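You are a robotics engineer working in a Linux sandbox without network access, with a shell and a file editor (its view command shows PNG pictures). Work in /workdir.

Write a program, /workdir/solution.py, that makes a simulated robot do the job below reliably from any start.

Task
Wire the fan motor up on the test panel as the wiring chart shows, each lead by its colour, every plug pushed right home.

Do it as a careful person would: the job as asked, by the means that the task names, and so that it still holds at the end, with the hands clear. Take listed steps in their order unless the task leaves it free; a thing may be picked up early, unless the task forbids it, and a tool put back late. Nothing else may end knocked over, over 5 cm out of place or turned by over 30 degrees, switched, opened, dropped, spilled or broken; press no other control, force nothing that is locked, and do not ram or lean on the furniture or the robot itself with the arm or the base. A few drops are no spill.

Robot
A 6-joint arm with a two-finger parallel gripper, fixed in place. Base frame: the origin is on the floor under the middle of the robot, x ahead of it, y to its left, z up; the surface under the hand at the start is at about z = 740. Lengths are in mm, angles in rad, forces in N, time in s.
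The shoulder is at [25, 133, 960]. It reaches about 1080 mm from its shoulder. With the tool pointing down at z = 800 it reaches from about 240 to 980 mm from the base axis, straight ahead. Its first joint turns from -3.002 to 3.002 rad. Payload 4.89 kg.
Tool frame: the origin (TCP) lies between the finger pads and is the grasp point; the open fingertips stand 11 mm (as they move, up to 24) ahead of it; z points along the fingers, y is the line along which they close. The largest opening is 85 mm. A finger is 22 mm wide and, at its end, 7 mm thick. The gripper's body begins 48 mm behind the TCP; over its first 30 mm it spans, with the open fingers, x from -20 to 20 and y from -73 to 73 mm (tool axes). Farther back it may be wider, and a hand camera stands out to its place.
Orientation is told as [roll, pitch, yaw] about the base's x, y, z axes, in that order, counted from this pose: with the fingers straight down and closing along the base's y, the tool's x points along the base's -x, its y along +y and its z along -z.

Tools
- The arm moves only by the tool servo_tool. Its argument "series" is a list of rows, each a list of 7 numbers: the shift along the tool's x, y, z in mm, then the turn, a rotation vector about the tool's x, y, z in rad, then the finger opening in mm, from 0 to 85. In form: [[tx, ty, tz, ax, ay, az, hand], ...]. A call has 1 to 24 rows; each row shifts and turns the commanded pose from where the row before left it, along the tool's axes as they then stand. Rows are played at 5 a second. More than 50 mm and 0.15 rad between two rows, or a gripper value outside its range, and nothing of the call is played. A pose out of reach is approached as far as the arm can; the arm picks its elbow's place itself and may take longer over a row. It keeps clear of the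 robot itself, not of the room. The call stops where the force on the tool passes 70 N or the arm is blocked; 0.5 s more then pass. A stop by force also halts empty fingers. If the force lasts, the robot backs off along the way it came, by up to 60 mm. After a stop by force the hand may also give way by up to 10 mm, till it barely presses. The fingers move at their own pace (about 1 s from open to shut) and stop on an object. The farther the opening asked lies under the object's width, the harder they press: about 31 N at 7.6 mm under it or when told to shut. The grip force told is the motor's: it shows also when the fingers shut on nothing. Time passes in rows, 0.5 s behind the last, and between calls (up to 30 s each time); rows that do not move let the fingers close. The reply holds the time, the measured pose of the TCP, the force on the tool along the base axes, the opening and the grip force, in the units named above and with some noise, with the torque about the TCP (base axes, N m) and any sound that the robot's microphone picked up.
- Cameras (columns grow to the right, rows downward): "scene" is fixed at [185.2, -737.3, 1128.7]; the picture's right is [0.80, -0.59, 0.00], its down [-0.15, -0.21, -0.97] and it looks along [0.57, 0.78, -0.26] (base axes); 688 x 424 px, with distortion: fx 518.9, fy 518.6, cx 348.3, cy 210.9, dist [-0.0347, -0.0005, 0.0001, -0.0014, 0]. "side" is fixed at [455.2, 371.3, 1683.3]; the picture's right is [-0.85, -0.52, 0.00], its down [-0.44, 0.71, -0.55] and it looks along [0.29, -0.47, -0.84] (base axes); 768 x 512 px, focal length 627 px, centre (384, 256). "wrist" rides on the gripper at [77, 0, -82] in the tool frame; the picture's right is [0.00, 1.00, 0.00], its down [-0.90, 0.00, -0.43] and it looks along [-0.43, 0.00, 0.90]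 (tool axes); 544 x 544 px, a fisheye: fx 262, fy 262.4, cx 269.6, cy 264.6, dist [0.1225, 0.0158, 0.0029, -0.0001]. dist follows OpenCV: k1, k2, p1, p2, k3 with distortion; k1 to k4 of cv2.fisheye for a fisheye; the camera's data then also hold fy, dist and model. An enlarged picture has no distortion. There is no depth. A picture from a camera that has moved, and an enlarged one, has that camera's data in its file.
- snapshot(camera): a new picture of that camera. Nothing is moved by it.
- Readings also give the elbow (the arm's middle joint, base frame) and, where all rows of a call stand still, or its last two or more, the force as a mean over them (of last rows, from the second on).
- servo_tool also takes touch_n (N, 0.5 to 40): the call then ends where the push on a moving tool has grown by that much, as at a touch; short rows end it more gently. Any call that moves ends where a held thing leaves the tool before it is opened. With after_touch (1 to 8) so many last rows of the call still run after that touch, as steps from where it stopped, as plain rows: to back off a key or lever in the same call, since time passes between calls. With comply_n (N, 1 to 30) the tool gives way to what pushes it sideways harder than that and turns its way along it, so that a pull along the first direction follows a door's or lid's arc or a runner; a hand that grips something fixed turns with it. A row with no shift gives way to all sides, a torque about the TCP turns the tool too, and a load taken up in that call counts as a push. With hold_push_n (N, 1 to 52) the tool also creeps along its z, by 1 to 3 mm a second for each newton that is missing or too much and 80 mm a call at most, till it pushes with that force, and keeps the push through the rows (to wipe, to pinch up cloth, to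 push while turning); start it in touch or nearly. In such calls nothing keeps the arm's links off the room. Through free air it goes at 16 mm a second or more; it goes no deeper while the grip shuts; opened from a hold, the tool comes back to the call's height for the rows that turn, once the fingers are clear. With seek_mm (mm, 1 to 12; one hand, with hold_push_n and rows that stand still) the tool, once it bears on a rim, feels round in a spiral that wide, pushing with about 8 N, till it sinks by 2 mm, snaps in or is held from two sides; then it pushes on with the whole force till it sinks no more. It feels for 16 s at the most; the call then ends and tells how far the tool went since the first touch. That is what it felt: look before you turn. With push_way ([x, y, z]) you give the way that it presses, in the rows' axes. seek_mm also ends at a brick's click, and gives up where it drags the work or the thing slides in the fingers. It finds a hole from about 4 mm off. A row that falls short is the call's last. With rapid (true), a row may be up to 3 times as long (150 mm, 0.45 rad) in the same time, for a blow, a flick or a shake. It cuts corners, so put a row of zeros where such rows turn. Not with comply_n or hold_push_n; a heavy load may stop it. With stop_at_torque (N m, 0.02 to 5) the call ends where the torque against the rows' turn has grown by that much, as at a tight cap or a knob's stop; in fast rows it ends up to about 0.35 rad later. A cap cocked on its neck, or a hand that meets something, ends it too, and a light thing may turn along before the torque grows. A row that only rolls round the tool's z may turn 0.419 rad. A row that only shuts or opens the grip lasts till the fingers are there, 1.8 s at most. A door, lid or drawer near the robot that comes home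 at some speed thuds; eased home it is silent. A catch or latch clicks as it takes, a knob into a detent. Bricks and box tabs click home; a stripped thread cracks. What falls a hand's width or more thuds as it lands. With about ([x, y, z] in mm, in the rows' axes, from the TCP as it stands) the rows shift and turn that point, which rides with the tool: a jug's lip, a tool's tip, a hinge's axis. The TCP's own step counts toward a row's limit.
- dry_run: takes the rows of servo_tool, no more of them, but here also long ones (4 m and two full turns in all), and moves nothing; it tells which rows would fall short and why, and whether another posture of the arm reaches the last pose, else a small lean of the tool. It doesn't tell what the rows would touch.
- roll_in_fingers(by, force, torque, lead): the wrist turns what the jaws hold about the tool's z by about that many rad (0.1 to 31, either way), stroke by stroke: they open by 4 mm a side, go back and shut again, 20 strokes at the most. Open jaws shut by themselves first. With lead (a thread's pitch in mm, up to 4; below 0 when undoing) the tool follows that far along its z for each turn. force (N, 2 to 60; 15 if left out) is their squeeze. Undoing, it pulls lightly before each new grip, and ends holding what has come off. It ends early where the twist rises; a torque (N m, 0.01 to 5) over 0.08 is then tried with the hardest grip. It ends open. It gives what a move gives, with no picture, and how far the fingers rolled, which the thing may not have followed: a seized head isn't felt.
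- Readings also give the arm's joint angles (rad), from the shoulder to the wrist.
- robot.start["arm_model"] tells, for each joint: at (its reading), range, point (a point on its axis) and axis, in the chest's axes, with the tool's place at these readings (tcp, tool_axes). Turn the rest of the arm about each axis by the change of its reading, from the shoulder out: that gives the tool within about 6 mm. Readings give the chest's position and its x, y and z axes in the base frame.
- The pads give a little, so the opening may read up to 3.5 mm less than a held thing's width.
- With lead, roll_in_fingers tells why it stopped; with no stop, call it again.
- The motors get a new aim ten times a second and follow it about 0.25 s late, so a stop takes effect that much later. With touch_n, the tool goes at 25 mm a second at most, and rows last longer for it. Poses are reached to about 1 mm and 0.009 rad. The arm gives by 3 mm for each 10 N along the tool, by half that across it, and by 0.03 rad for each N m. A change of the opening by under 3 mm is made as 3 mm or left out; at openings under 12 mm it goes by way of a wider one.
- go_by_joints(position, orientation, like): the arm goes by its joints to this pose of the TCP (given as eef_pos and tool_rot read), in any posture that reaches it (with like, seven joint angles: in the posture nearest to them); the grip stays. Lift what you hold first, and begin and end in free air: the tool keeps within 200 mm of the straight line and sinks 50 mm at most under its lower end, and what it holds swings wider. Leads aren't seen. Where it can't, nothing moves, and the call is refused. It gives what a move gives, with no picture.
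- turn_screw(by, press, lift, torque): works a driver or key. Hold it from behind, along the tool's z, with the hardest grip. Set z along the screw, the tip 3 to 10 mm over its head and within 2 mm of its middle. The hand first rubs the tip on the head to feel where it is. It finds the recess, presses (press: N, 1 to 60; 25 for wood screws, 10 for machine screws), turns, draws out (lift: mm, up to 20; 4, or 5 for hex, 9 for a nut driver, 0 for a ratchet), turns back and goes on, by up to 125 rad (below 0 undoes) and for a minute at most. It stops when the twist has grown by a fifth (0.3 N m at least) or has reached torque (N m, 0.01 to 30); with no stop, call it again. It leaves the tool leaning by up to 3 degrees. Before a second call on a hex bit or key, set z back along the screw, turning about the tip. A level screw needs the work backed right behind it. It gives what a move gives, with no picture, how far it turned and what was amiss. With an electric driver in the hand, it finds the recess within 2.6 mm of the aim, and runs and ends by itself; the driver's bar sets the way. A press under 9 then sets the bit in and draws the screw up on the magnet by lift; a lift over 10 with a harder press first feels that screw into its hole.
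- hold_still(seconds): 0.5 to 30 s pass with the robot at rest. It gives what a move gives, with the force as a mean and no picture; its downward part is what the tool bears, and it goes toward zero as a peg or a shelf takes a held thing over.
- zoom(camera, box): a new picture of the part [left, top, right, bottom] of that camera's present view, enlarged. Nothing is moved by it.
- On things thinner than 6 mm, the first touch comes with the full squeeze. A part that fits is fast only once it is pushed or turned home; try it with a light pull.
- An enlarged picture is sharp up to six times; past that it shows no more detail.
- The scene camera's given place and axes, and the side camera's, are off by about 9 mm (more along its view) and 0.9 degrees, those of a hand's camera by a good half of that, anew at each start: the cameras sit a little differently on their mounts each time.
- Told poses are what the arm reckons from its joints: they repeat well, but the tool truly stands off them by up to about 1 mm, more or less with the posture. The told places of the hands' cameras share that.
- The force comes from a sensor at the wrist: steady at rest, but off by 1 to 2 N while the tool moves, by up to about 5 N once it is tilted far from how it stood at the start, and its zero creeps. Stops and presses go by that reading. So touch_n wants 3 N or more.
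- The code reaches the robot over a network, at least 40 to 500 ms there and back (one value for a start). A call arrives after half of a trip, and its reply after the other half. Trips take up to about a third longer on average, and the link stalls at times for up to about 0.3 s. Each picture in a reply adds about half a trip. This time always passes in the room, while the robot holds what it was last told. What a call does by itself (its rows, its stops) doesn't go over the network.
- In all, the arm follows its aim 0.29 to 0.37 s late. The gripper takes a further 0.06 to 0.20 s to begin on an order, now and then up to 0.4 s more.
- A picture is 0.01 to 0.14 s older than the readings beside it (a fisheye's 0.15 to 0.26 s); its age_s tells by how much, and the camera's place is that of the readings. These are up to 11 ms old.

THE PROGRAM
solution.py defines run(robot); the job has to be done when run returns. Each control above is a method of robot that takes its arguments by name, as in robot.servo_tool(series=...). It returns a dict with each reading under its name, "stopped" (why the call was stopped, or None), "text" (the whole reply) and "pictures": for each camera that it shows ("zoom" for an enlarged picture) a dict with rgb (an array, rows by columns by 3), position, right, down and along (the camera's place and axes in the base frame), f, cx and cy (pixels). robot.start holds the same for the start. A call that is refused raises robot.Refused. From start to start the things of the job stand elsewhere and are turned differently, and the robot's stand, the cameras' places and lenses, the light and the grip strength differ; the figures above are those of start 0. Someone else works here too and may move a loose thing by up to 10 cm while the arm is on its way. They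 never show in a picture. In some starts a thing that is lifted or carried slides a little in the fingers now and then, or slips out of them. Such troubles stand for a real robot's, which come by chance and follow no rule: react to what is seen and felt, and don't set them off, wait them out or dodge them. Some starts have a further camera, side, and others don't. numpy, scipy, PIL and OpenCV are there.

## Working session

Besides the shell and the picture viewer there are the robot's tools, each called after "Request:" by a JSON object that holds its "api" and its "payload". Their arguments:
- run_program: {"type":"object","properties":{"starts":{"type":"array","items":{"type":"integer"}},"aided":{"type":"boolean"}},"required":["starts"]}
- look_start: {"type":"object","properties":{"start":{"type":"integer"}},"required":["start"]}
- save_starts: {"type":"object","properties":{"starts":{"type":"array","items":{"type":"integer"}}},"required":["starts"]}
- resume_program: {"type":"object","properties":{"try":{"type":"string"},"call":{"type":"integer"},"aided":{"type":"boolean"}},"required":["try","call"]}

Start 0 reads:
t: 0.0
eef_pos: [429.6, 236.8, 1063.6]
tool_rot: [0.002, 0.0, -0.002]
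ft_force: [0.0, 0.0, 0.0]
ft_torque: [0.0, 0.0, 0.0]
opening: 85.0
grasp_force: 0.0
joint angles: [0.258, -0.159, 0.0, 1.918, 1.761, 1.569, 0.26]
elbow: [-7.0, -10.0, 1379.9]
chest position: [-0.2, 0.1, 960.2]
chest axes: [[1.0, 0.0, 0.0], [0.0, 1.0, 0.0], [0.0, 0.0, 1.0]]
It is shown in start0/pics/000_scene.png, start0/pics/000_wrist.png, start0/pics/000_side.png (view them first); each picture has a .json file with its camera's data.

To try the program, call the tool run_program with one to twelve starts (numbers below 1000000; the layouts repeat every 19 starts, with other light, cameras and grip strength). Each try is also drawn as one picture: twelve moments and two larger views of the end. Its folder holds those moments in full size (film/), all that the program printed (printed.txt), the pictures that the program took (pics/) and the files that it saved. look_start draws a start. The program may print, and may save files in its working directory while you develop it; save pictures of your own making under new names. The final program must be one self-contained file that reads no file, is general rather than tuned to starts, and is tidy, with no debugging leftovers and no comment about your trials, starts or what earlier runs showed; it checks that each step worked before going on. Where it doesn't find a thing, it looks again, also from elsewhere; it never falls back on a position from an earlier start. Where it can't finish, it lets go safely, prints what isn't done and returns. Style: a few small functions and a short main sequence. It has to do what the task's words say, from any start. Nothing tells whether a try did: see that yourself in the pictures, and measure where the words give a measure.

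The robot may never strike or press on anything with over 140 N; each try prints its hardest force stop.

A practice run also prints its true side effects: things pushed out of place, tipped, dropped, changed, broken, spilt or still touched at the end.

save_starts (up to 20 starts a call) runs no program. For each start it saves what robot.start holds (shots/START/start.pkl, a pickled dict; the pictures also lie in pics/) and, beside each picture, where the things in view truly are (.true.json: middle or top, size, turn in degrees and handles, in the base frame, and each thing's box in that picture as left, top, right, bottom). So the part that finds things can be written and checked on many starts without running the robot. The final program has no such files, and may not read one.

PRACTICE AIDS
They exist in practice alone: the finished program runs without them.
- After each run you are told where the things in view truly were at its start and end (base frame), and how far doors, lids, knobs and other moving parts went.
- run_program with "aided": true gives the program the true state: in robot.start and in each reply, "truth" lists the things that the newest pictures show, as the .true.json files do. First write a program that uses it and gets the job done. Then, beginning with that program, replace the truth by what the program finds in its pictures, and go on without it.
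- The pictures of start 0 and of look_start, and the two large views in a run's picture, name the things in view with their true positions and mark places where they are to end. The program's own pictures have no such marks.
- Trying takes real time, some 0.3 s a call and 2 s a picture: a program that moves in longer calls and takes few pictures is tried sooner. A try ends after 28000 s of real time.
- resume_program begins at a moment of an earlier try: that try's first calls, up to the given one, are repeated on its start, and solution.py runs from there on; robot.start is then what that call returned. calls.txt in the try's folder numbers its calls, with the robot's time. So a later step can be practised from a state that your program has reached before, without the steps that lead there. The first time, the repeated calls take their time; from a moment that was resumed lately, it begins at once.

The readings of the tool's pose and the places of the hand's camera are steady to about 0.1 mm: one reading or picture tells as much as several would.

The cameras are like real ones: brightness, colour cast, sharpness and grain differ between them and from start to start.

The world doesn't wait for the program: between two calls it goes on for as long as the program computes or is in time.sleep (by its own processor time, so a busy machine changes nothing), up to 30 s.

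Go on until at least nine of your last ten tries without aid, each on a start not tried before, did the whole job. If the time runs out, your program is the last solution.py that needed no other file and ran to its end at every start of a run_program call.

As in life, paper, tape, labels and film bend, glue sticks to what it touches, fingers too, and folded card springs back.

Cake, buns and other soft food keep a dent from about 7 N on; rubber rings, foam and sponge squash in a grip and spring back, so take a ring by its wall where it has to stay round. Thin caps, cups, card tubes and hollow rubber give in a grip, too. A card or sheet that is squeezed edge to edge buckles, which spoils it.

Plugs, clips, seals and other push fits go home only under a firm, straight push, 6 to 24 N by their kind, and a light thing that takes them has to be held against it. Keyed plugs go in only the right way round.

```bash
cd /workdir; ls -laR . | head -50; for f in start0/pics/*.json; do echo $f; cat $f; echo; done; nproc; free -g; python3 -c "import cv2, numpy, scipy; print(cv2.__version__, numpy.__version__, scipy.__version__)"
```

```text
.:
total 16
drwxr-xr-x  4 agent agent 4096 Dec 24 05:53 .
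drwxr-xr-x 22 root  root  4096 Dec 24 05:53 ..
drwxr-xr-x  2 agent agent 4096 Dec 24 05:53 pics
drwxr-xr-x  3 agent agent 4096 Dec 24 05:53 start0

./pics:
total 8
drwxr-xr-x 2 agent agent 4096 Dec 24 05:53 .
drwxr-xr-x 4 agent agent 4096 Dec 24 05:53 ..

./start0:
total 12
drwxr-xr-x 3 agent agent 4096 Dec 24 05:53 .
drwxr-xr-x 4 agent agent 4096 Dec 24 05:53 ..
drwxr-xr-x 2 agent agent 4096 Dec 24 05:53 pics

./start0/pics:
total 1280
drwxr-xr-x 2 agent agent   4096 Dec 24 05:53 .
drwxr-xr-x 3 agent agent   4096 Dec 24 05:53 ..
-rw-r--r-- 1 agent agent    277 Jan  1  1970 000_scene.json
-rw-r--r-- 1 agent agent 375995 Jan  1  1970 000_scene.png
-rw-r--r-- 1 agent agent    195 Jan  1  1970 000_side.json
-rw-r--r-- 1 agent agent 540196 Jan  1  1970 000_side.png
-rw-r--r-- 1 agent agent    267 Jan  1  1970 000_wrist.json
-rw-r--r-- 1 agent agent 369496 Jan  1  1970 000_wrist.png
start0/pics/000_scene.json
{"position": [185.2, -737.3, 1128.7], "right": [0.8046, -0.5939, 0.0], "down": [-0.1521, -0.2061, -0.9666], "along": [0.5741, 0.7777, -0.2561], "f": 518.9, "cx": 348.3, "cy": 210.9, "fy": 518.6, "dist": [-0.0347, -0.0005, 0.0001, -0.0014, 0], "model": "radial", "age_s": 0.117}
start0/pics/000_side.json
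{"position": [455.2, 371.3, 1683.3], "right": [-0.8523, -0.5231, 0.0], "down": [-0.438, 0.7137, -0.5467], "along": [0.286, -0.4659, -0.8373], "f": 627.3, "cx": 384.0, "cy": 256.0, "age_s": 0.096}
start0/pics/000_wrist.json
{"position": [351.5, 235.8, 1145.6], "right": [0.0002, 1.0, 0.002], "down": [0.9021, -0.001, 0.4315], "along": [0.4315, 0.0017, -0.9021], "f": 262.0, "cx": 269.6, "cy": 264.6, "fy": 262.4, "dist": [0.1225, 0.0158, 0.0029, -0.0001], "model": "fisheye", "age_s": 0.191}
2
               total        used        free      shared  buff/cache   available
Mem:               3           0           3           0           0           3
Swap:              0           0           0
4.12.0 2.3.5 1.16.1
```

View /workdir/start0/pics/000_scene.png

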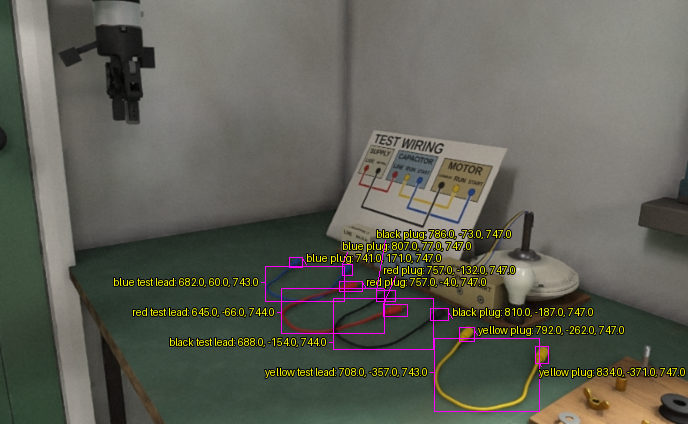

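View /workdir/start0/pics/000_wrist.png

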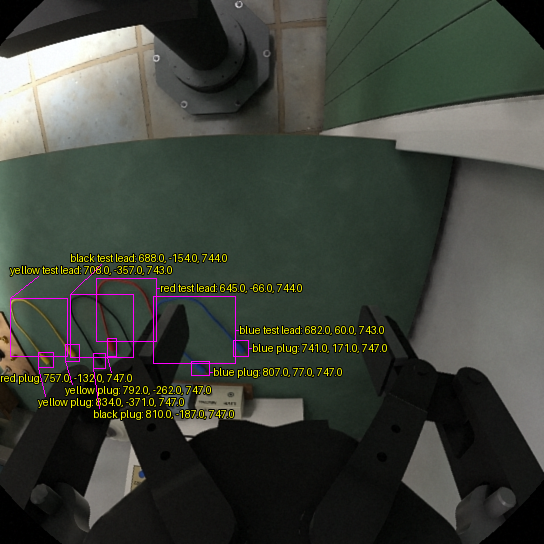

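View /workdir/start0/pics/000_side.png

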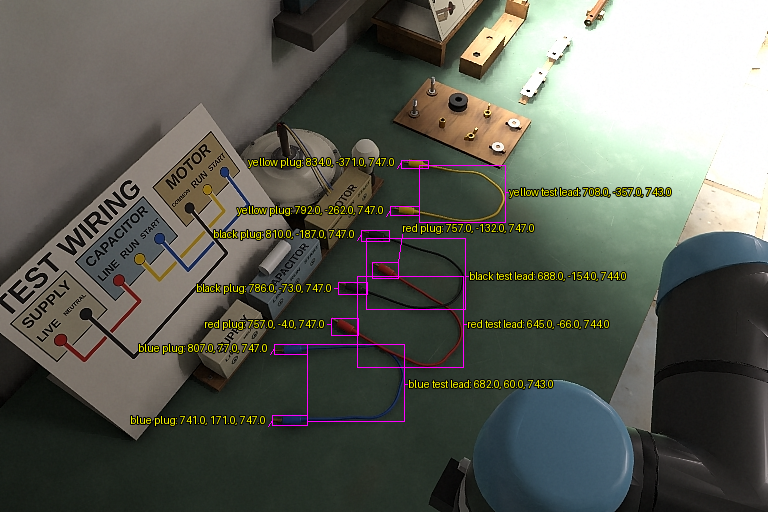

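Request:
{"api": "save_starts", "payload": {"starts": [0,1,2,3,4,5,6,7,8,9,10,11,12,13,14,15,16,17,18]}}

```text
shots/0: start.pkl, pics/000_scene.true.json, pics/000_wrist.true.json, pics/000_side.true.json
shots/1: start.pkl, pics/000_scene.true.json, pics/000_wrist.true.json, pics/000_side.true.json
shots/2: start.pkl, pics/000_scene.true.json, pics/000_wrist.true.json, pics/000_side.true.json
shots/3: start.pkl, pics/000_scene.true.json, pics/000_wrist.true.json, pics/000_side.true.json
shots/4: start.pkl, pics/000_scene.true.json, pics/000_wrist.true.json, pics/000_side.true.json
shots/5: start.pkl, pics/000_scene.true.json, pics/000_wrist.true.json, pics/000_side.true.json
shots/6: start.pkl, pics/000_scene.true.json, pics/000_wrist.true.json, pics/000_side.true.json
shots/7: start.pkl, pics/000_scene.true.json, pics/000_wrist.true.json, pics/000_side.true.json
shots/8: start.pkl, pics/000_scene.true.json, pics/000_wrist.true.json, pics/000_side.true.json
shots/9: start.pkl, pics/000_scene.true.json, pics/000_wrist.true.json, pics/000_side.true.json
shots/10: start.pkl, pics/000_scene.true.json, pics/000_wrist.true.json, pics/000_side.true.json
shots/11: start.pkl, pics/000_scene.true.json, pics/000_wrist.true.json, pics/000_side.true.json
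shots/12: start.pkl, pics/000_scene.true.json, pics/000_wrist.true.json, pics/000_side.true.json
shots/13: start.pkl, pics/000_scene.true.json, pics/000_wrist.true.json, pics/000_side.true.json
shots/14: start.pkl, pics/000_scene.true.json, pics/000_wrist.true.json, pics/000_side.true.json
shots/15: start.pkl, pics/000_scene.true.json, pics/000_wrist.true.json, pics/000_side.true.json
shots/16: start.pkl, pics/000_scene.true.json, pics/000_wrist.true.json, pics/000_side.true.json
shots/17: start.pkl, pics/000_scene.true.json, pics/000_wrist.true.json, pics/000_side.true.json
shots/18: start.pkl, pics/000_scene.true.json, pics/000_wrist.true.json, pics/000_side.true.json
```

```bash
cd /workdir; ls -R shots/0; cat shots/0/pics/000_scene.true.json; echo; python3 -c "
import pickle
s=pickle.load(open('shots/0/start.pkl','rb'))
for k,v in s.items():
    if k!='pictures': print(k, v)
for k,v in s['pictures'].items():
    print(k, {a:(b if a!='rgb' else b.shape) for a,b in v.items()})
"
```

```text
shots/0:
pics
start.pkl

shots/0/pics:
000_scene.json
000_scene.png
000_scene.true.json
000_side.json
000_side.png
000_side.true.json
000_wrist.json
000_wrist.png
000_wrist.true.json
{"time_s": 0.0, "things": [{"name": "red test lead", "centre": [645.0, -66.0, 744.0], "corners": [[733.0, -3.0, 747.0], [597.0, -22.0, 743.0], [594.0, -107.0, 742.0], [732.0, -131.0, 747.0]], "top_z": 747.0, "box": [281, 288, 384, 333]}, {"name": "red plug", "centre": [757.0, -4.0, 747.0], "size": [14.0, 13.0, 53.0], "yaw": -91.0, "tilt": 88, "foot_top_z": [740.0, 754.0], "box": [339, 281, 362, 291]}, {"name": "red plug", "centre": [757.0, -132.0, 747.0], "size": [14.0, 13.0, 53.0], "yaw": -93.0, "tilt": 90, "foot_top_z": [740.0, 753.0], "box": [383, 304, 407, 316]}, {"name": "yellow test lead", "centre":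 [708.0, -357.0, 743.0], "corners": [[770.0, -271.0, 747.0], [646.0, -343.0, 742.0], [667.0, -406.0, 742.0], [811.0, -380.0, 747.0]], "top_z": 747.0, "box": [434, 338, 539, 411]}, {"name": "yellow plug", "centre": [792.0, -262.0, 747.0], "size": [14.0, 13.0, 53.0], "yaw": -69.0, "tilt": 90, "foot_top_z": [740.0, 753.0], "box": [459, 327, 474, 341]}, {"name": "yellow plug", "centre": [834.0, -371.0, 747.0], "size": [14.0, 13.0, 53.0], "yaw": -69.0, "tilt": 90, "foot_top_z": [740.0, 753.0], "box": [535, 346, 548, 363]}, {"name": "blue test lead", "centre": [682.0, 60.0, 743.0], "corners": [[720.0, 158.0, 747.0], [621.0, 78.0, 742.0], [664.0, -2.0, 742.0], [788.0, 62.0, 747.0]], "top_z": 747.0, "box": [265, 266, 344, 301]}, {"name": "blue plug", "centre": [741.0, 171.0, 747.0], "size": [14.0, 13.0, 53.0], "yaw": -57.0, "tilt": 90, "foot_top_z": [740.0, 753.0], "box": [289, 257, 302, 267]}, {"name": "blue plug", "centre": [807.0, 77.0, 747.0], "size": [14.0, 13.0, 53.0], "yaw": -54.0, "tilt": 90, "foot_top_z": [740.0, 753.0], "box": [342, 264, 352, 275]}, {"name": "black test lead", "centre": [688.0, -154.0, 744.0], "corners": [[762.0, -78.0, 747.0], [629.0, -130.0, 746.0], [642.0, -201.0, 742.0], [786.0, -192.0, 747.0]], "top_z": 747.0, "box": [333, 298, 433, 349]}, {"name": "black plug", "centre": [786.0, -73.0, 747.0], "size": [14.0, 13.0, 53.0], "yaw": -78.0, "tilt": 90, "foot_top_z": [740.0, 753.0], "box": [376, 290, 395, 301]}, {"name": "black plug", "centre": [810.0, -187.0, 747.0], "size": [14.0, 13.0, 53.0], "yaw": -78.0, "tilt": 90, "foot_top_z": [740.0, 753.0], "box": [430, 308, 448, 320]}]}
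stopped None
text t: 0.0
eef_pos: [429.6, 236.8, 1063.6]
tool_rot: [0.002, 0.0, -0.002]
ft_force: [0.0, 0.0, 0.0]
ft_torque: [0.0, 0.0, 0.0]
opening: 85.0
grasp_force: 0.0
joint angles: [0.258, -0.159, 0.0, 1.918, 1.761, 1.569, 0.26]
elbow: [-7.0, -10.0, 1379.9]
chest position: [-0.2, 0.1, 960.2]
chest axes: [[1.0, 0.0, 0.0], [0.0, 1.0, 0.0], [0.0, 0.0, 1.0]]
t 0.0
eef_pos [429.6, 236.8, 1063.6]
tool_rot [0.002, 0.0, -0.002]
ft_force [0.0, 0.0, 0.0]
ft_torque [0.0, 0.0, 0.0]
opening 85.0
grasp_force 0.0
joint angles [0.258, -0.159, 0.0, 1.918, 1.761, 1.569, 0.26]
elbow [-7.0, -10.0, 1379.9]
chest position [-0.2, 0.1, 960.2]
chest axes [[1.0, 0.0, 0.0], [0.0, 1.0, 0.0], [0.0, 0.0, 1.0]]
arm_model {'at': [0.25848, -0.15848, 0.0, 1.91899, 1.76121, 1.56888, 0.25953], 'range': [[-2.96706, 2.96706], [-1.65806, 1.95477], [0.0, 0.0], [0.03491, 2.86234], [-1.15192, 4.76475], [-2.96706, 2.96706], [-3.05433, 3.05433]], 'point': [[60.0, 0.0, 0.0], [24.7, 133.4, 0.0], [24.7, 133.4, 0.0], [-6.6, -10.4, 419.7], [365.6, 88.0, 345.8], [333.1, 210.8, 345.8], [429.8, 236.6, 245.8]], 'axis': [[0.0, 0.0, 1.0], [-0.2556, 0.9668, 0.0], [0.0, 0.0, 0.0], [-0.2556, 0.9668, 0.0], [0.2556, -0.9668, 0.0], [-0.9668, -0.2556, -0.0007], [0.0001, 0.002, -1.0]], 'slides': [False, False, False, False, False, False, False], 'tcp': [429.8, 236.8, 103.8], 'tool_axes': [[-1.0, 0.0012, -0.0001], [0.0012, 1.0, 0.002], [0.0001, 0.002, -1.0]]}
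scene {'position': array([ 185.2, -737.3, 1128.7]), 'right': array([ 0.8046, -0.5939,  0.    ]), 'down': array([-0.1521, -0.2061, -0.9666]), 'along': array([ 0.5741,  0.7777, -0.2561]), 'f': 518.9, 'cx': 348.3, 'cy': 210.9, 'fy': 518.6, 'dist': array([-0.0347, -0.0005,  0.0001, -0.0014,  0.    ]), 'model': 'radial', 'age_s': 0.117, 'rgb': (424, 688, 3)}
wrist {'position': array([ 351.5,  235.8, 1145.6]), 'right': array([2.e-04, 1.e+00, 2.e-03]), 'down': array([ 0.9021, -0.001 ,  0.4315]), 'along': array([ 0.4315,  0.0017, -0.9021]), 'f': 262.0, 'cx': 269.6, 'cy': 264.6, 'fy': 262.4, 'dist': array([ 1.225e-01,  1.580e-02,  2.900e-03, -1.000e-04]), 'model': 'fisheye', 'age_s': 0.191, 'rgb': (544, 544, 3)}
side {'position': array([ 455.2,  371.3, 1683.3]), 'right': array([-0.8523, -0.5231,  0.    ]), 'down': array([-0.438 ,  0.7137, -0.5467]), 'along': array([ 0.286 , -0.4659, -0.8373]), 'f': 627.3, 'cx': 384.0, 'cy': 256.0, 'age_s': 0.096, 'rgb': (512, 768, 3)}
```

```bash
cd /workdir; mkdir -p tmp; cat > tmp/mont.py <<'E'
import pickle, numpy as np, cv2
for cam in ['scene','side','wrist']:
    ims=[]
    for i in range(19):
        s=pickle.load(open(f'shots/{i}/start.pkl','rb'))
        im=s['pictures'][cam]['rgb'][:,:,::-1].copy()
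        cv2.putText(im,str(i),(10,30),0,1,(0,255,255),2)
        ims.append(im)
        if cam=='scene': print(i,s['eef_pos'],s['tool_rot'],s['pictures'][cam]['position'],im.shape, s['pictures']['side']['position'],s['pictures']['wrist']['rgb'].shape,s['pictures']['wrist']['f'])
    h=max(i.shape[0] for i in ims); w=max(i.shape[1] for i in ims)
    ims=[cv2.copyMakeBorder(i,0,h-i.shape[0],0,w-i.shape[1],0) for i in ims]
    while len(ims)%6: ims.append(np.zeros_like(ims[0]))
    for k in range(0,len(ims),6):
        m=np.vstack([np.hstack(ims[k+2*r:k+2*r+2]) for r in range(3)])
        cv2.imwrite(f'tmp/m_{cam}_{k//6}.png',m)
E
python3 tmp/mont.py
```

```text
0 [429.6, 236.8, 1063.6] [0.002, 0.0, -0.002] [ 185.2 -737.3 1128.7] (424, 688, 3) [ 455.2  371.3 1683.3] (544, 544, 3) 262.0
1 [424.9, -87.5, 1063.3] [0.0, 0.0, 0.0] [ 364.  -560.7 1389.6] (424, 688, 3) [ -330.9 -1107.2  1262.2] (544, 544, 3) 262.0
2 [598.5, 135.9, 1071.6] [-0.002, 0.0, -0.002] [ 356.8 -645.8 1188.7] (424, 688, 3) [  124.5 -1058.8  1910.2] (544, 544, 3) 262.0
3 [563.3, 278.0, 1067.1] [0.002, -0.002, -0.002] [  56.8 -518.1 1180.5] (424, 688, 3) [  49.5 -933.5 2079.3] (544, 544, 3) 262.0
4 [348.2, 327.2, 1060.7] [-0.002, 0.0, 0.0] [ 196.6 -606.7 1322.8] (424, 688, 3) [  42.9 -938.  2109.8] (544, 544, 3) 262.0
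5 [301.2, 346.8, 1139.8] [-0.002, 0.0, 0.0] [ 104.4 -519.2 1105.3] (424, 688, 3) [   9.3 -462.1 1818.1] (544, 544, 3) 262.0
6 [322.6, 320.5, 1063.9] [0.0, -0.002, -0.002] [  83.8 -631.9 1082.2] (424, 688, 3) [  50.2 -764.7 1684.2] (544, 544, 3) 262.0
7 [545.1, 130.3, 1137.1] [-0.002, 0.0, 0.0] [ 404.3 -735.8 1280.6] (424, 688, 3) [ -81.3 -935.5 1988.2] (544, 544, 3) 262.0
8 [562.5, 54.0, 1144.5] [0.0, 0.0, 0.0] [  80.1 -526.5 1188.8] (424, 688, 3) [-156.9 -983.9 1868.8] (544, 544, 3) 262.0
9 [614.9, 25.1, 1095.3] [0.0, 0.0, 0.0] [  72.2 -531.3 1133.4] (424, 688, 3) [ 692.3 -652.2 1422.7] (544, 544, 3) 262.0
10 [557.2, -256.9, 1060.0] [0.0, 0.0, 0.0] [ 312.1 -725.9 1197.5] (424, 688, 3) [ 150.6 -749.  2276.1] (544, 544, 3) 262.0
11 [536.3, -208.5, 1104.3] [-0.002, 0.0, 0.0] [ 344.8 -819.7 1228.1] (424, 688, 3) [ 320.   377.  1677.5] (544, 544, 3) 262.0
12 [385.2, -216.3, 1053.2] [0.0, 0.0, 0.0] [ 350.3 -731.2 1151.9] (424, 688, 3) [ 297.   455.3 1644.7] (544, 544, 3) 262.0
13 [500.3, -194.2, 1067.9] [0.0, -0.002, 0.002] [ 171.3 -681.9 1139.3] (424, 688, 3) [   24.1 -1179.7  1881.1] (544, 544, 3) 262.0
14 [564.3, -221.9, 1123.3] [0.002, 0.0, 0.0] [  75.2 -628.1 1168.7] (424, 688, 3) [ 752.5 -968.3 1731.1] (544, 544, 3) 262.0
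15 [324.4, 363.9, 1150.8] [0.0, 0.0, 0.0] [ 264.3 -678.8 1083.2] (424, 688, 3) [  55.6 -673.1 1710.1] (544, 544, 3) 262.0
16 [540.5, -45.9, 1134.5] [0.0, -0.002, 0.0] [ 219.3 -756.1 1089.5] (424, 688, 3) [ 662.2 -899.6 1807.6] (544, 544, 3) 262.0
17 [573.6, -297.6, 1070.1] [0.0, 0.0, 0.0] [ 472.7    7.3 1788.2] (424, 688, 3) [ 435.3 -709.1 1390.1] (544, 544, 3) 262.0
18 [556.8, 59.1, 1104.0] [-0.002, 0.0, 0.0] [ 268.4 -556.2 1402. ] (424, 688, 3) [  -22.9 -1031.8  1918.3] (544, 544, 3) 262.0
```

View /workdir/tmp/m_scene_0.png

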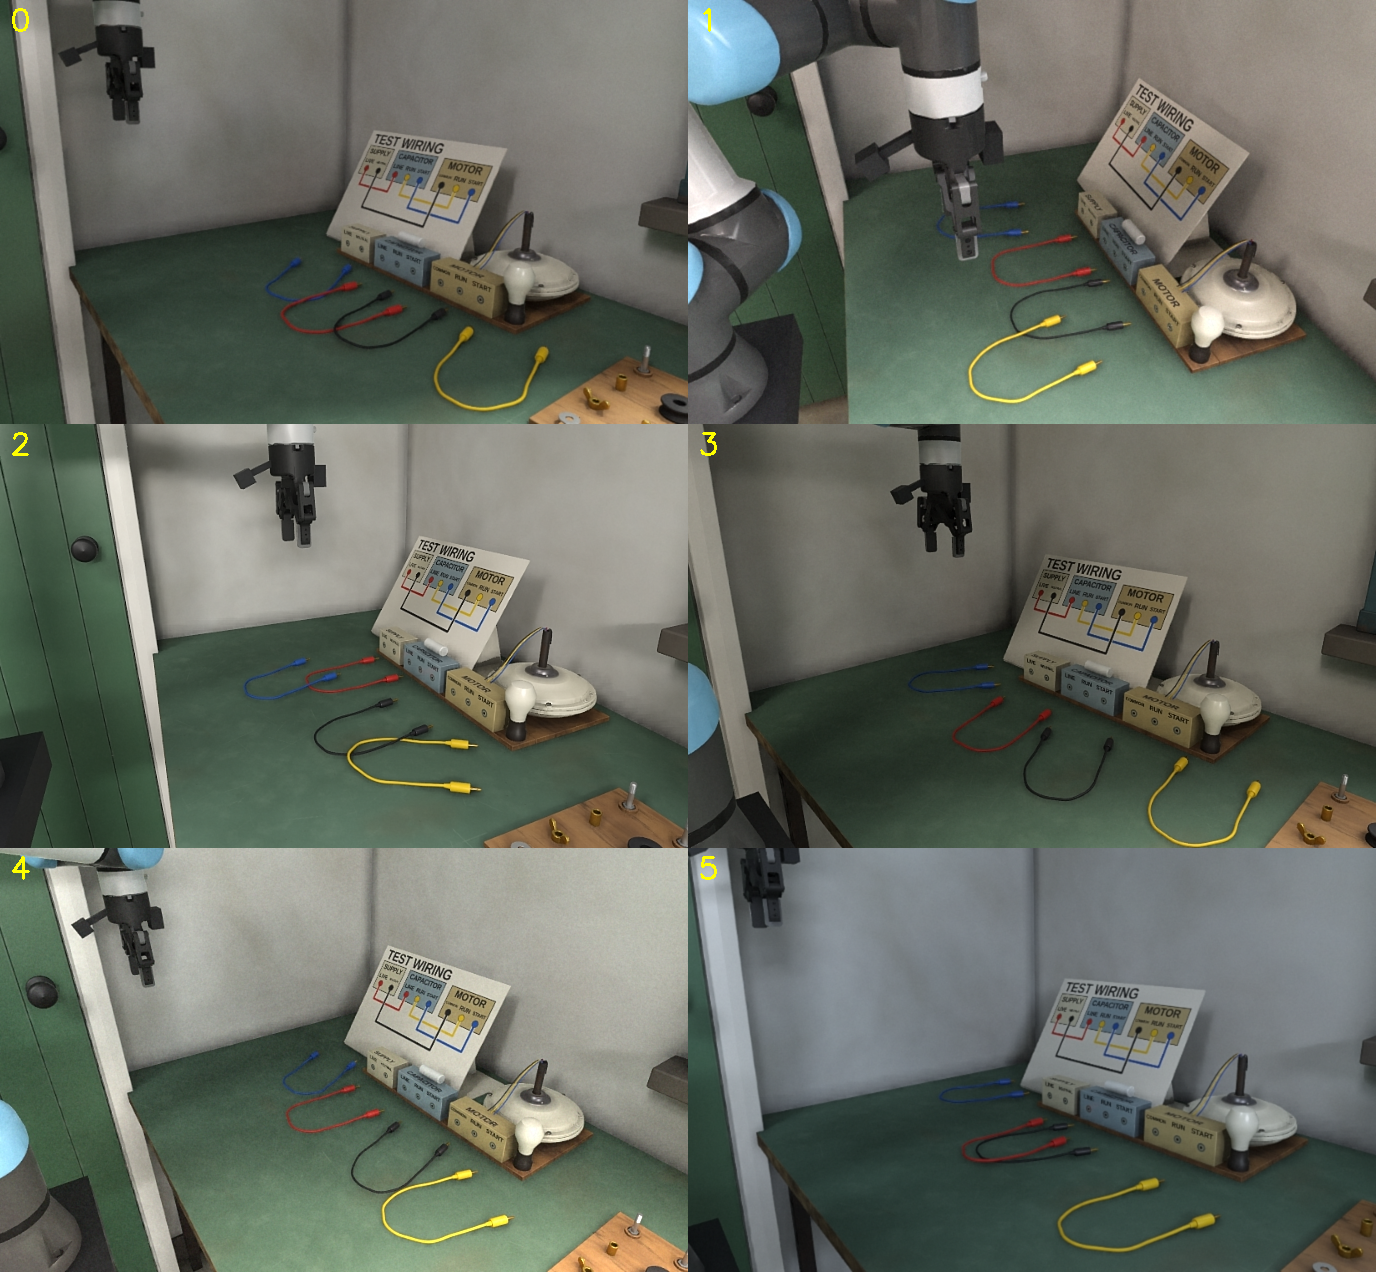

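View /workdir/tmp/m_scene_1.png

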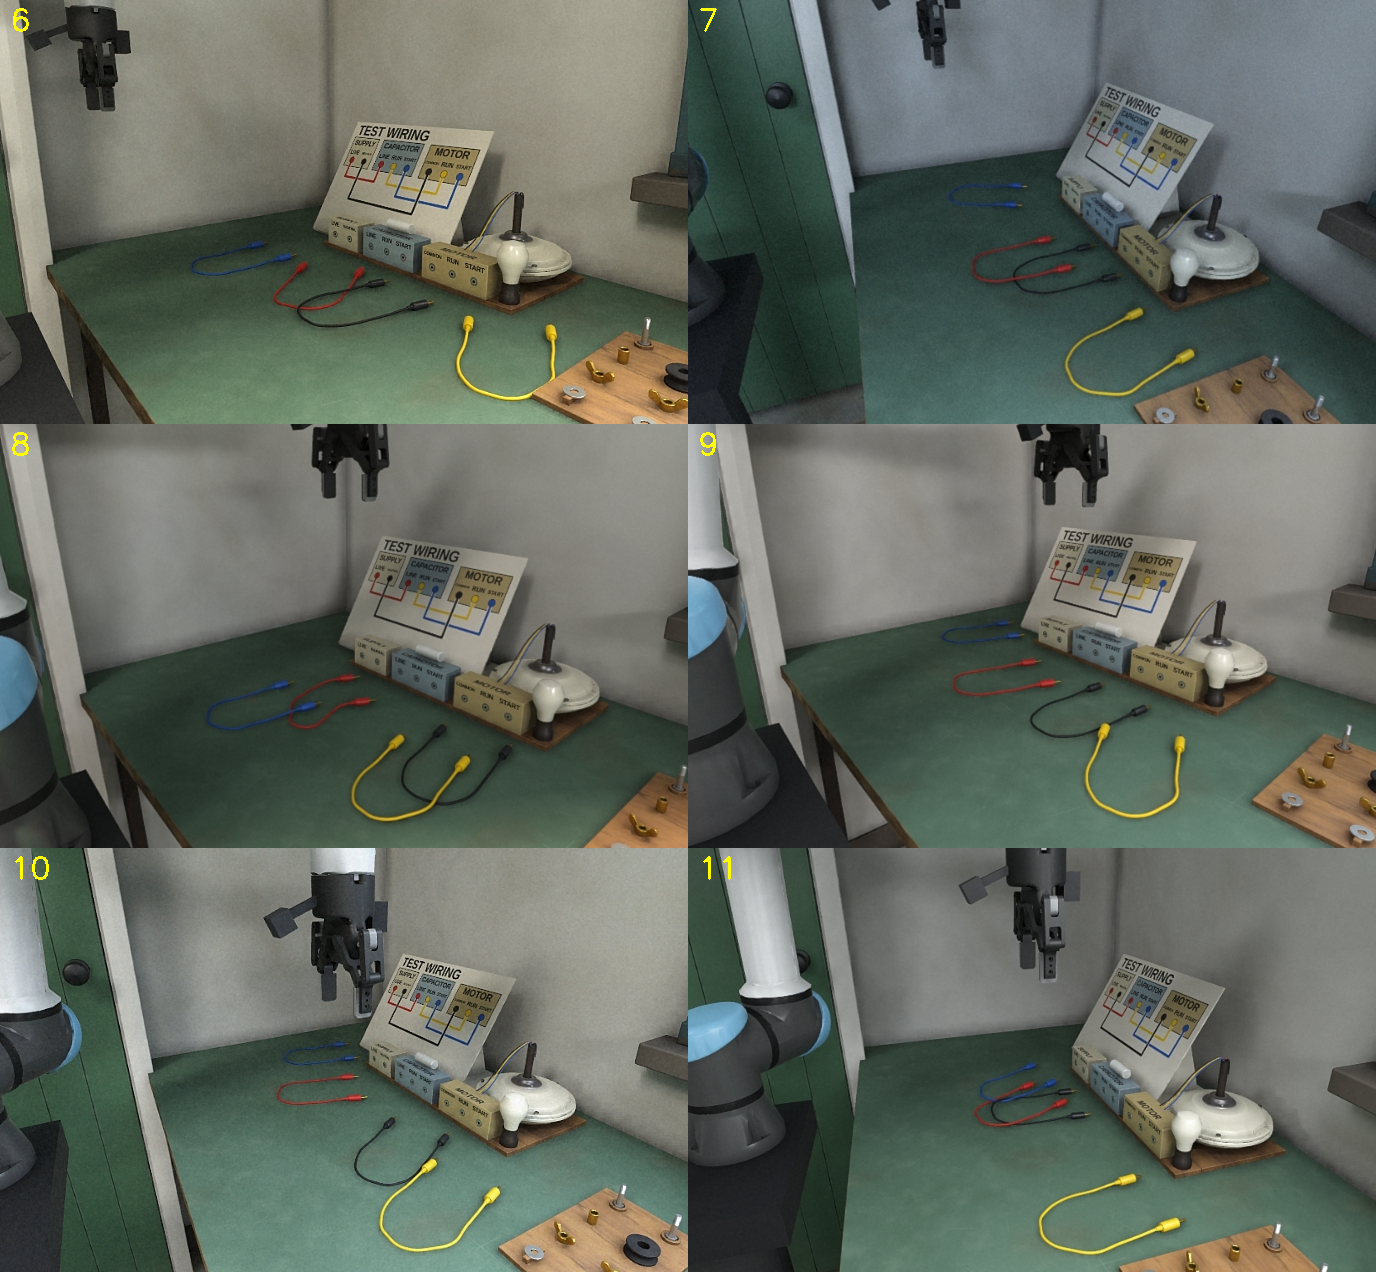

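View /workdir/tmp/m_scene_2.png

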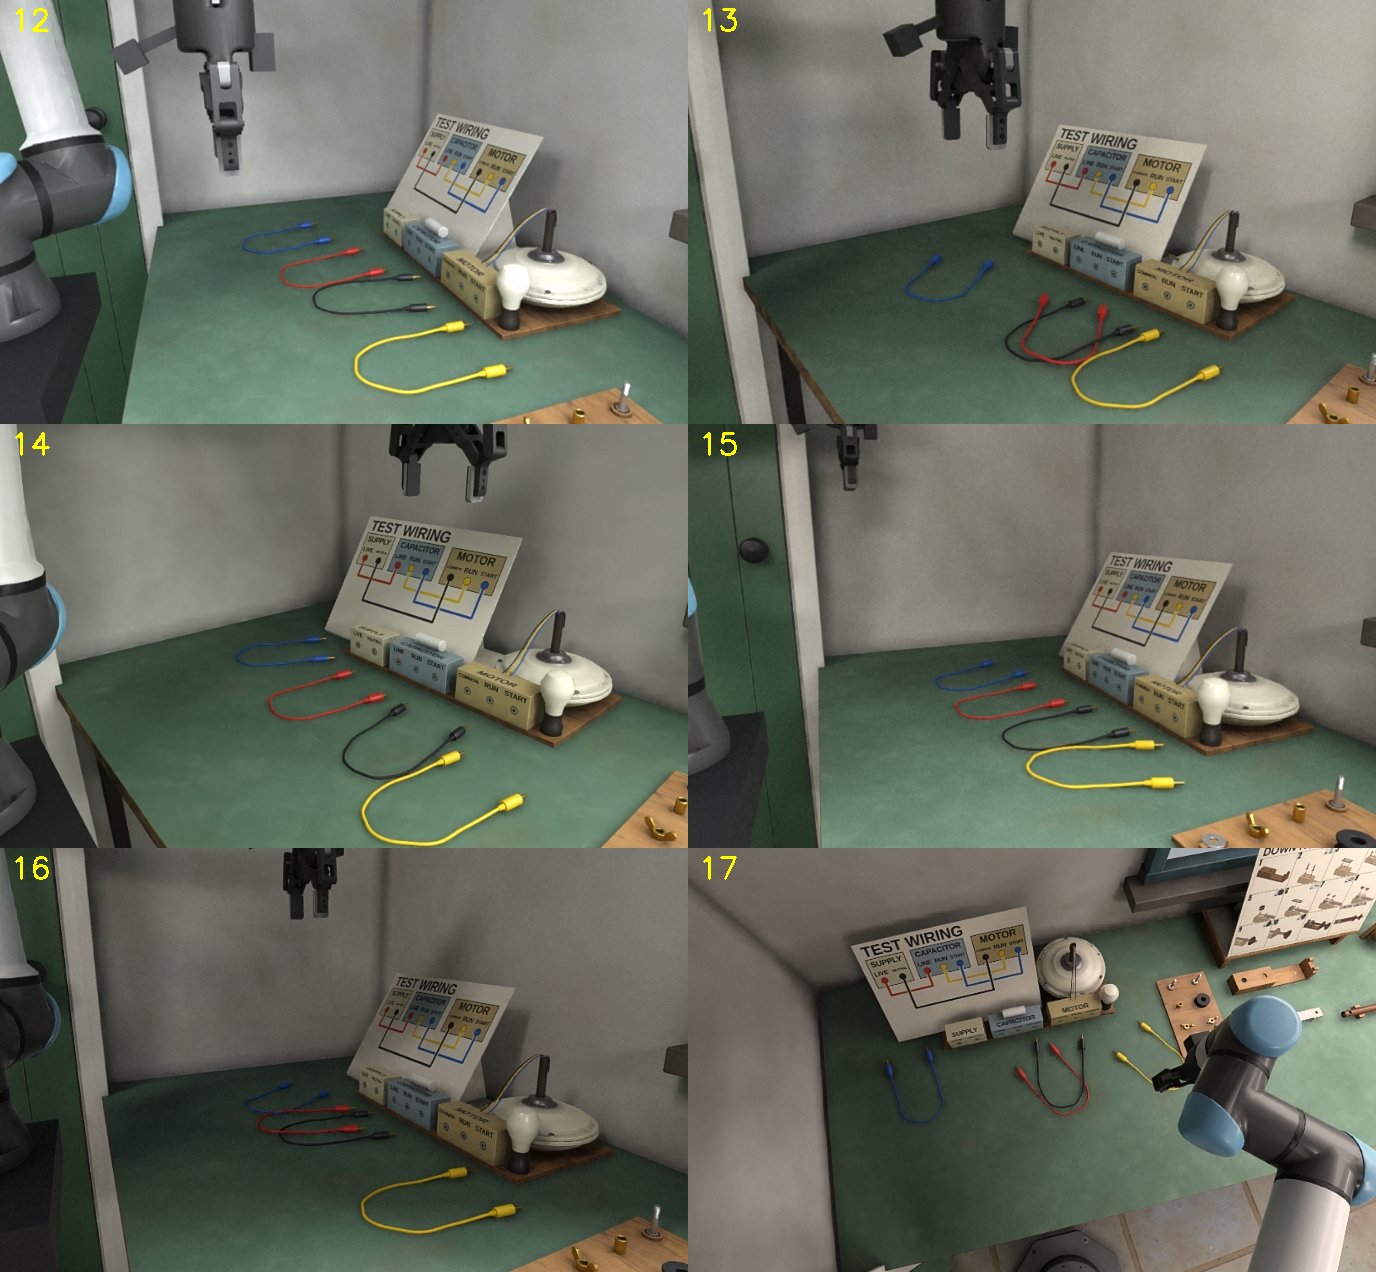

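```bash
cd /workdir; python3 - <<'E'
import json
for i in range(19):
    th={}
    for cam in ['scene','side','wrist']:
        for t in json.load(open(f'shots/{i}/pics/000_{cam}.true.json'))['things']:
            th[(t['name'],tuple(t['centre']))]=t
    print(i,' | '.join(f"{t['name'][:3]} {t['centre'][0]:.0f},{t['centre'][1]:.0f},{t['centre'][2]:.0f} y{t['yaw']+90:.0f} t{t['tilt']}" for t in th.values() if 'plug' in t['name']), set(t['name'] for t in th.values() if 'plug' not in t['name'] and 'lead' not in t['name']))
E
```

```text
0 red 757,-4,747 y-1 t88 | red 757,-132,747 y-3 t90 | yel 792,-262,747 y21 t90 | yel 834,-371,747 y21 t90 | blu 741,171,747 y33 t90 | blu 807,77,747 y36 t90 | bla 786,-73,747 y12 t90 | bla 810,-187,747 y12 t90 set()
1 red 701,246,747 y-2 t90 | red 696,130,747 y-2 t90 | yel 590,23,747 y9 t88 | yel 608,-91,747 y9 t90 | blu 632,415,747 y-13 t90 | blu 605,302,747 y-13 t90 | bla 705,91,747 y-7 t90 | bla 692,-24,747 y-7 t90 {'wide washer'}
2 red 816,288,747 y0 t90 | red 816,172,747 y0 t90 | yel 794,-109,747 y-36 t90 | yel 726,-202,747 y-36 t90 | blu 662,348,747 y17 t90 | blu 696,237,747 y16 t88 | bla 751,76,747 y6 t90 | bla 757,-41,747 y10 t89 set()
3 red 643,223,747 y16 t90 | red 675,111,747 y16 t90 | yel 715,-170,747 y10 t90 | yel 735,-285,747 y10 t90 | blu 742,401,747 y-31 t90 | blu 683,301,747 y-31 t90 | bla 623,55,747 y28 t90 | bla 678,-47,747 y28 t90 {'wiring chart'}
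4 red 732,182,747 y-8 t90 | red 717,67,747 y-8 t90 | yel 735,-186,747 y-18 t90 | yel 699,-296,747 y-18 t90 | blu 753,382,747 y26 t90 | blu 803,277,747 y26 t90 | bla 722,3,747 y15 t90 | bla 752,-109,747 y15 t90 set()
5 red 735,247,747 y-1 t90 | red 702,142,747 y0 t90 | yel 694,-72,747 y-14 t90 | yel 666,-185,747 y-14 t90 | blu 864,531,747 y-21 t90 | blu 822,423,747 y-21 t90 | bla 755,195,747 y-21 t90 | bla 704,81,747 y-23 t90 set()
6 red 628,180,747 y35 t90 | red 695,85,747 y35 t90 | yel 679,-186,747 y35 t90 | yel 745,-281,747 y35 t90 | blu 635,368,747 y0 t90 | blu 635,252,747 y0 t90 | bla 684,20,747 y-9 t88 | bla 672,-96,747 y-10 t90 set()
7 red 739,47,747 y-2 t90 | red 735,-69,747 y-3 t90 | yel 793,-239,747 y10 t90 | yel 813,-353,747 y10 t90 | blu 779,337,747 y-27 t90 | blu 726,234,747 y-27 t90 | bla 809,-14,747 y-2 t90 | bla 805,-130,747 y-2 t90 set()
8 red 699,221,747 y-25 t90 | red 650,116,747 y-25 t90 | yel 597,-29,747 y16 t90 | yel 629,-141,747 y15 t90 | blu 573,285,747 y-7 t90 | blu 559,170,747 y-7 t90 | bla 679,-53,747 y14 t90 | bla 707,-165,747 y14 t90 set()
9 red 663,184,747 y-21 t90 | red 622,75,747 y-21 t90 | yel 571,-116,747 y31 t90 | yel 630,-216,747 y31 t90 | blu 794,459,747 y-23 t90 | blu 748,352,747 y-23 t90 | bla 681,5,747 y-5 t90 | bla 671,-111,747 y-5 t90 {'wiring chart'}
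10 red 777,133,747 y-20 t90 | red 737,24,747 y-20 t90 | yel 722,-259,747 y19 t90 | yel 759,-369,747 y19 t90 | blu 874,354,747 y-15 t90 | blu 843,242,747 y-15 t90 | bla 743,-104,747 y28 t90 | bla 797,-207,747 y28 t90 {'wide washer', 'wing nut'}
11 red 628,164,747 y21 t90 | red 671,56,747 y25 t90 | yel 684,-237,747 y5 t90 | yel 693,-352,747 y5 t90 | blu 668,275,747 y22 t90 | blu 685,161,747 y29 t89 | bla 701,104,747 y-4 t90 | bla 688,-9,747 y-5 t90 {'wide washer', 'wing nut'}
12 red 657,189,747 y5 t90 | red 668,73,747 y5 t90 | yel 712,-153,747 y-3 t90 | yel 707,-269,747 y-3 t90 | blu 599,388,747 y8 t90 | blu 616,273,747 y8 t90 | bla 712,32,747 y-13 t90 | bla 686,-81,747 y-13 t90 {'wide washer', 'wing nut'}
13 red 727,-71,747 y40 t88 | red 775,-167,747 y38 t90 | yel 775,-269,747 y-9 t90 | yel 756,-384,747 y-9 t90 | blu 677,219,747 y36 t90 | blu 745,125,747 y36 t90 | bla 766,-116,747 y-3 t90 | bla 756,-234,747 y-8 t88 set()
14 red 685,99,747 y-10 t90 | red 665,-15,747 y-10 t90 | yel 618,-224,747 y-9 t90 | yel 600,-339,747 y-9 t90 | blu 756,291,747 y-29 t90 | blu 700,190,747 y-29 t90 | bla 664,-72,747 y8 t90 | bla 681,-187,747 y8 t90 set()
15 red 640,239,747 y6 t90 | red 652,124,747 y6 t90 | yel 696,-96,747 y-23 t90 | yel 650,-202,747 y-23 t90 | blu 615,438,747 y21 t90 | blu 658,330,747 y21 t90 | bla 684,75,747 y2 t90 | bla 688,-41,747 y1 t90 set()
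16 red 682,97,747 y-18 t90 | red 644,-11,747 y-20 t90 | yel 704,-241,747 y-8 t90 | yel 687,-356,747 y-8 t90 | blu 636,309,747 y27 t90 | blu 689,207,747 y29 t90 | bla 702,52,747 y-11 t90 | bla 679,-62,747 y-11 t90 set()
17 red 747,-2,747 y24 t90 | red 795,-107,747 y26 t90 | yel 730,-281,747 y37 t90 | yel 801,-374,747 y37 t90 | blu 842,353,747 y7 t90 | blu 857,237,747 y7 t90 | bla 814,-62,747 y-10 t90 | bla 793,-189,747 y-13 t90 {'brass bush', 'wide washer', 'wing nut'}
18 red 699,193,747 y-19 t90 | red 661,83,747 y-19 t90 | yel 673,-44,747 y17 t90 | yel 706,-155,747 y17 t90 | blu 658,390,747 y-17 t90 | blu 624,279,747 y-17 t90 | bla 673,131,747 y-18 t90 | bla 637,20,747 y-18 t90 set()
```

View /workdir/tmp/m_side_0.png

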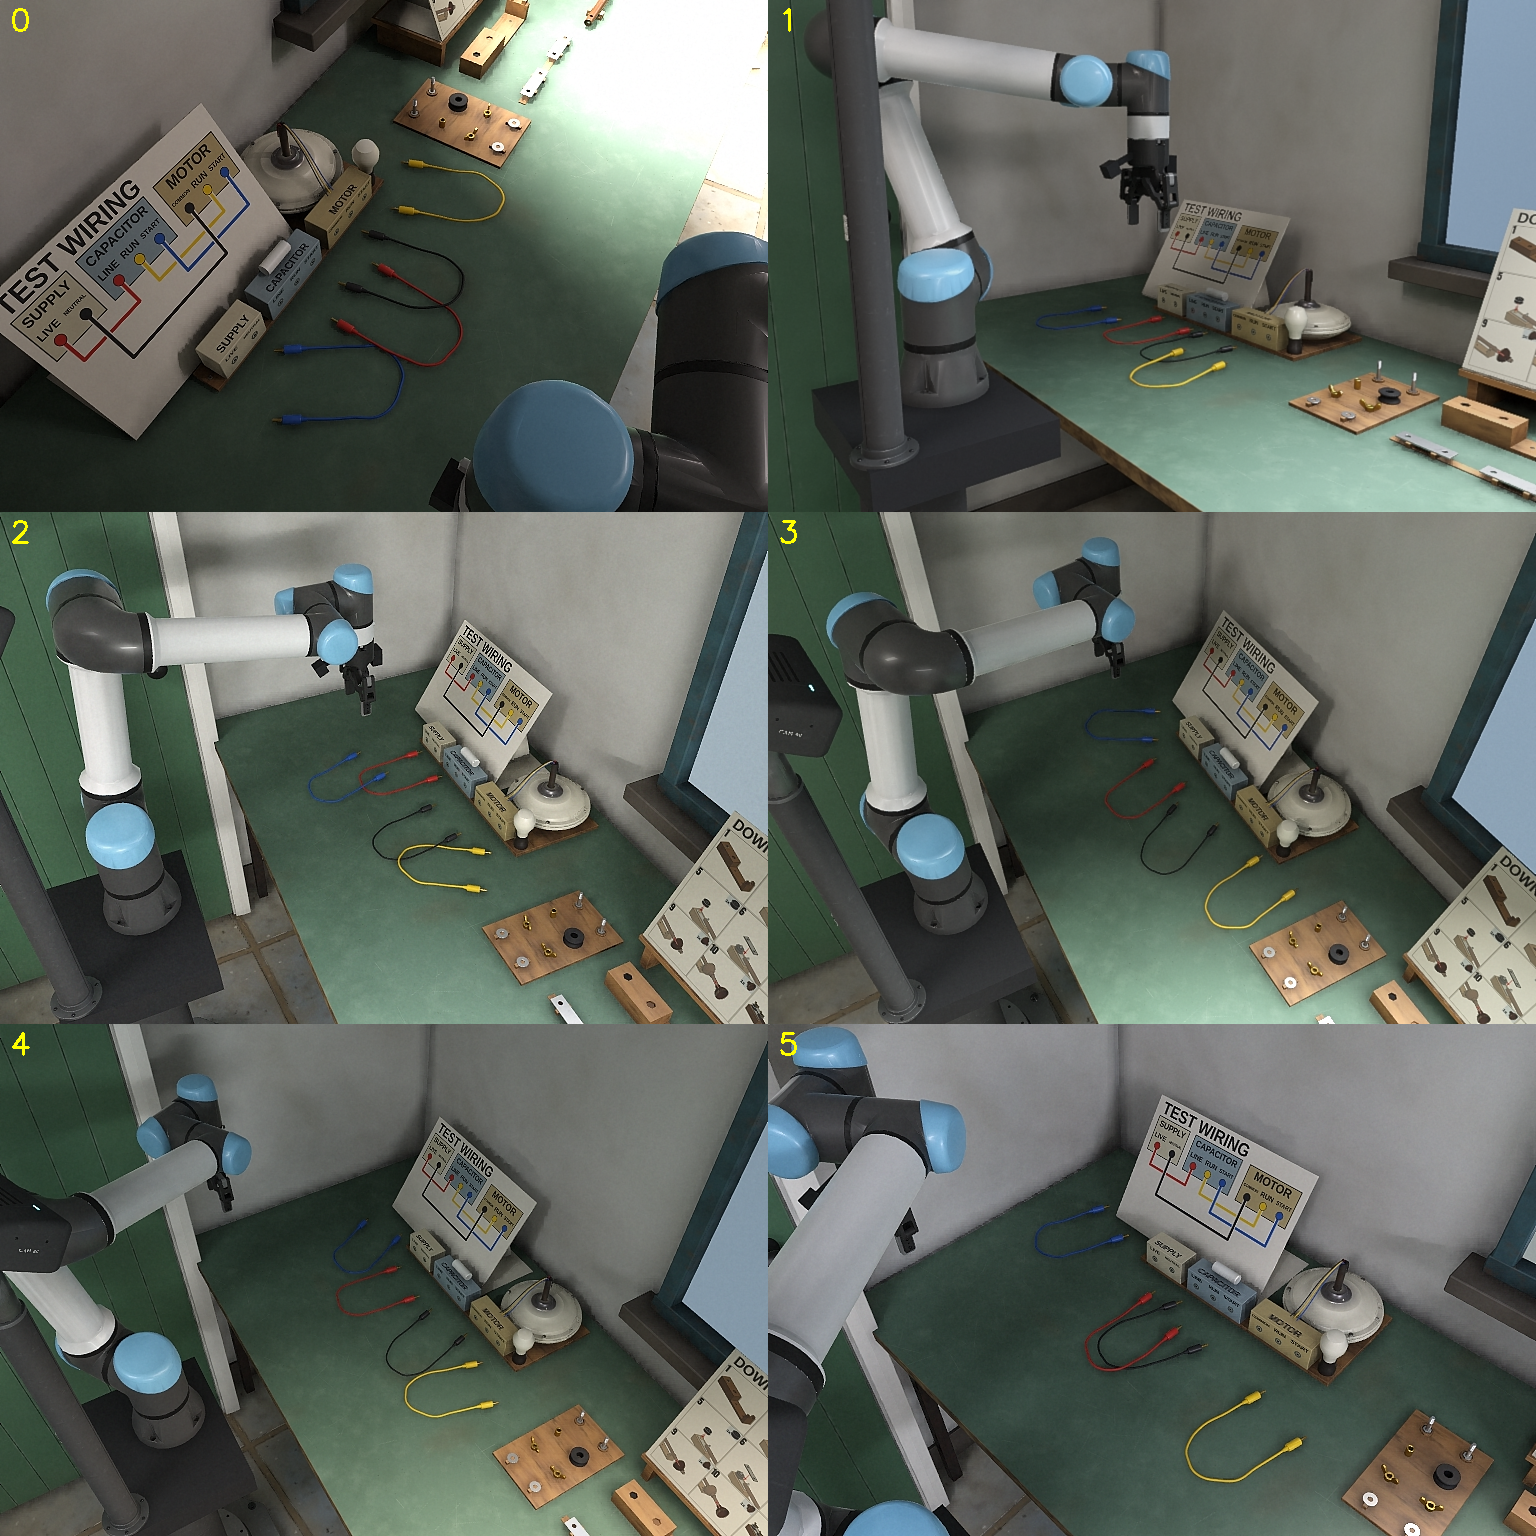

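```bash
cd /workdir; cat > lib0.py <<'E'
import numpy as np, cv2, pickle, time
from scipy.spatial.transform import Rotation as Rot
DOWN = np.diag([-1.0, 1.0, -1.0])
def pose_of(r):
    return np.array(r['eef_pos'], float), Rot.from_euler('xyz', r['tool_rot']).as_matrix() @ DOWN
def aim(yaw=0.0, lean=0.0, roll=0.0):
    # lean>0: fingers point forward
    return Rot.from_euler('xyz', [roll, -lean, yaw]).as_matrix() @ DOWN
class Arm:
    def __init__(s, robot):
        s.robot = robot; s.last = robot.start; s.hand = 85.0; s.log=[]
    @property
    def pose(s): return pose_of(s.last)
    def rows(s, way, step=45.0, turn=0.13):
        p, R = s.pose; rows=[]
        for q, S in way:
            q=np.array(q,float)
            w = Rot.from_matrix(R.T @ S).as_rotvec()
            n = int(max(1, np.ceil(np.linalg.norm(q-p)/step), np.ceil(np.linalg.norm(w)/turn)))
            for i in range(n):
                Ri = R @ Rot.from_rotvec(w*i/n).as_matrix()
                rows.append([*(Ri.T @ (q-p)/n), *(w/n), s.hand])
            p, R = q, S
        return [[float(v) for v in r] for r in rows]
    def play(s, rows, **kw):
        for i in range(0, len(rows), 24):
            s.last = s.robot.servo_tool(series=rows[i:i+24], **kw)
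            if s.last['stopped']: break
        return s.last
    def go(s, q, S, step=45.0, **kw):
        return s.play(s.rows([(q,S)], step), **kw)
    def keep(s, name, r):
        s.log.append((name, s.last['eef_pos'], s.last['tool_rot'], r))
E
cat lib0.py > solution.py; cat >> solution.py <<'E'
def run(robot):
    a = Arm(robot)
    t=time.time()
    r = a.go([640,-60,1000], aim(0,0)); print(r['text'], r['pictures'].keys(), time.time()-t)
    r = robot.snapshot(camera='wrist'); print(r['text'], r.keys(), time.time()-t); a.keep('top',r)
    r = a.go([640,-60,900], aim(0,0.7)); print(r['text'])
    r = robot.snapshot(camera='wrist'); a.keep('lean',r)
    r = robot.zoom(camera='wrist', box=[136,136,408,408]); print(r['text'], {k:v for k,v in r['pictures']['zoom'].items() if k!='rgb'}, r['pictures']['zoom']['rgb'].shape, time.time()-t); a.keep('z',r)
    a.hand=14
    r = a.go([760,-60,830], aim(0,0.7)); print(r['text'])
    r = robot.snapshot(camera='wrist'); a.keep('lean',r)
    r = robot.zoom(camera='wrist', box=[136,136,408,408]); a.keep('z',r)
    r = a.go([760,-60,800], aim(0,0.0)); print(r['text'])
    r = robot.snapshot(camera='wrist'); a.keep('lean',r)
    r = robot.zoom(camera='wrist', box=[136,272,408,544]); a.keep('z',r)
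    r = robot.zoom(camera='scene', box=[330,200,530,330]); a.keep('z',r)
    print(robot.dry_run(series=[[-200,0,0,0,0,0,14]])['text'])
    print(robot.dry_run(series=[[-300,0,0,0,0,0,14]]))
    pickle.dump(a.log, open('log.pkl','wb'))
E
```

```text
(no output)
```

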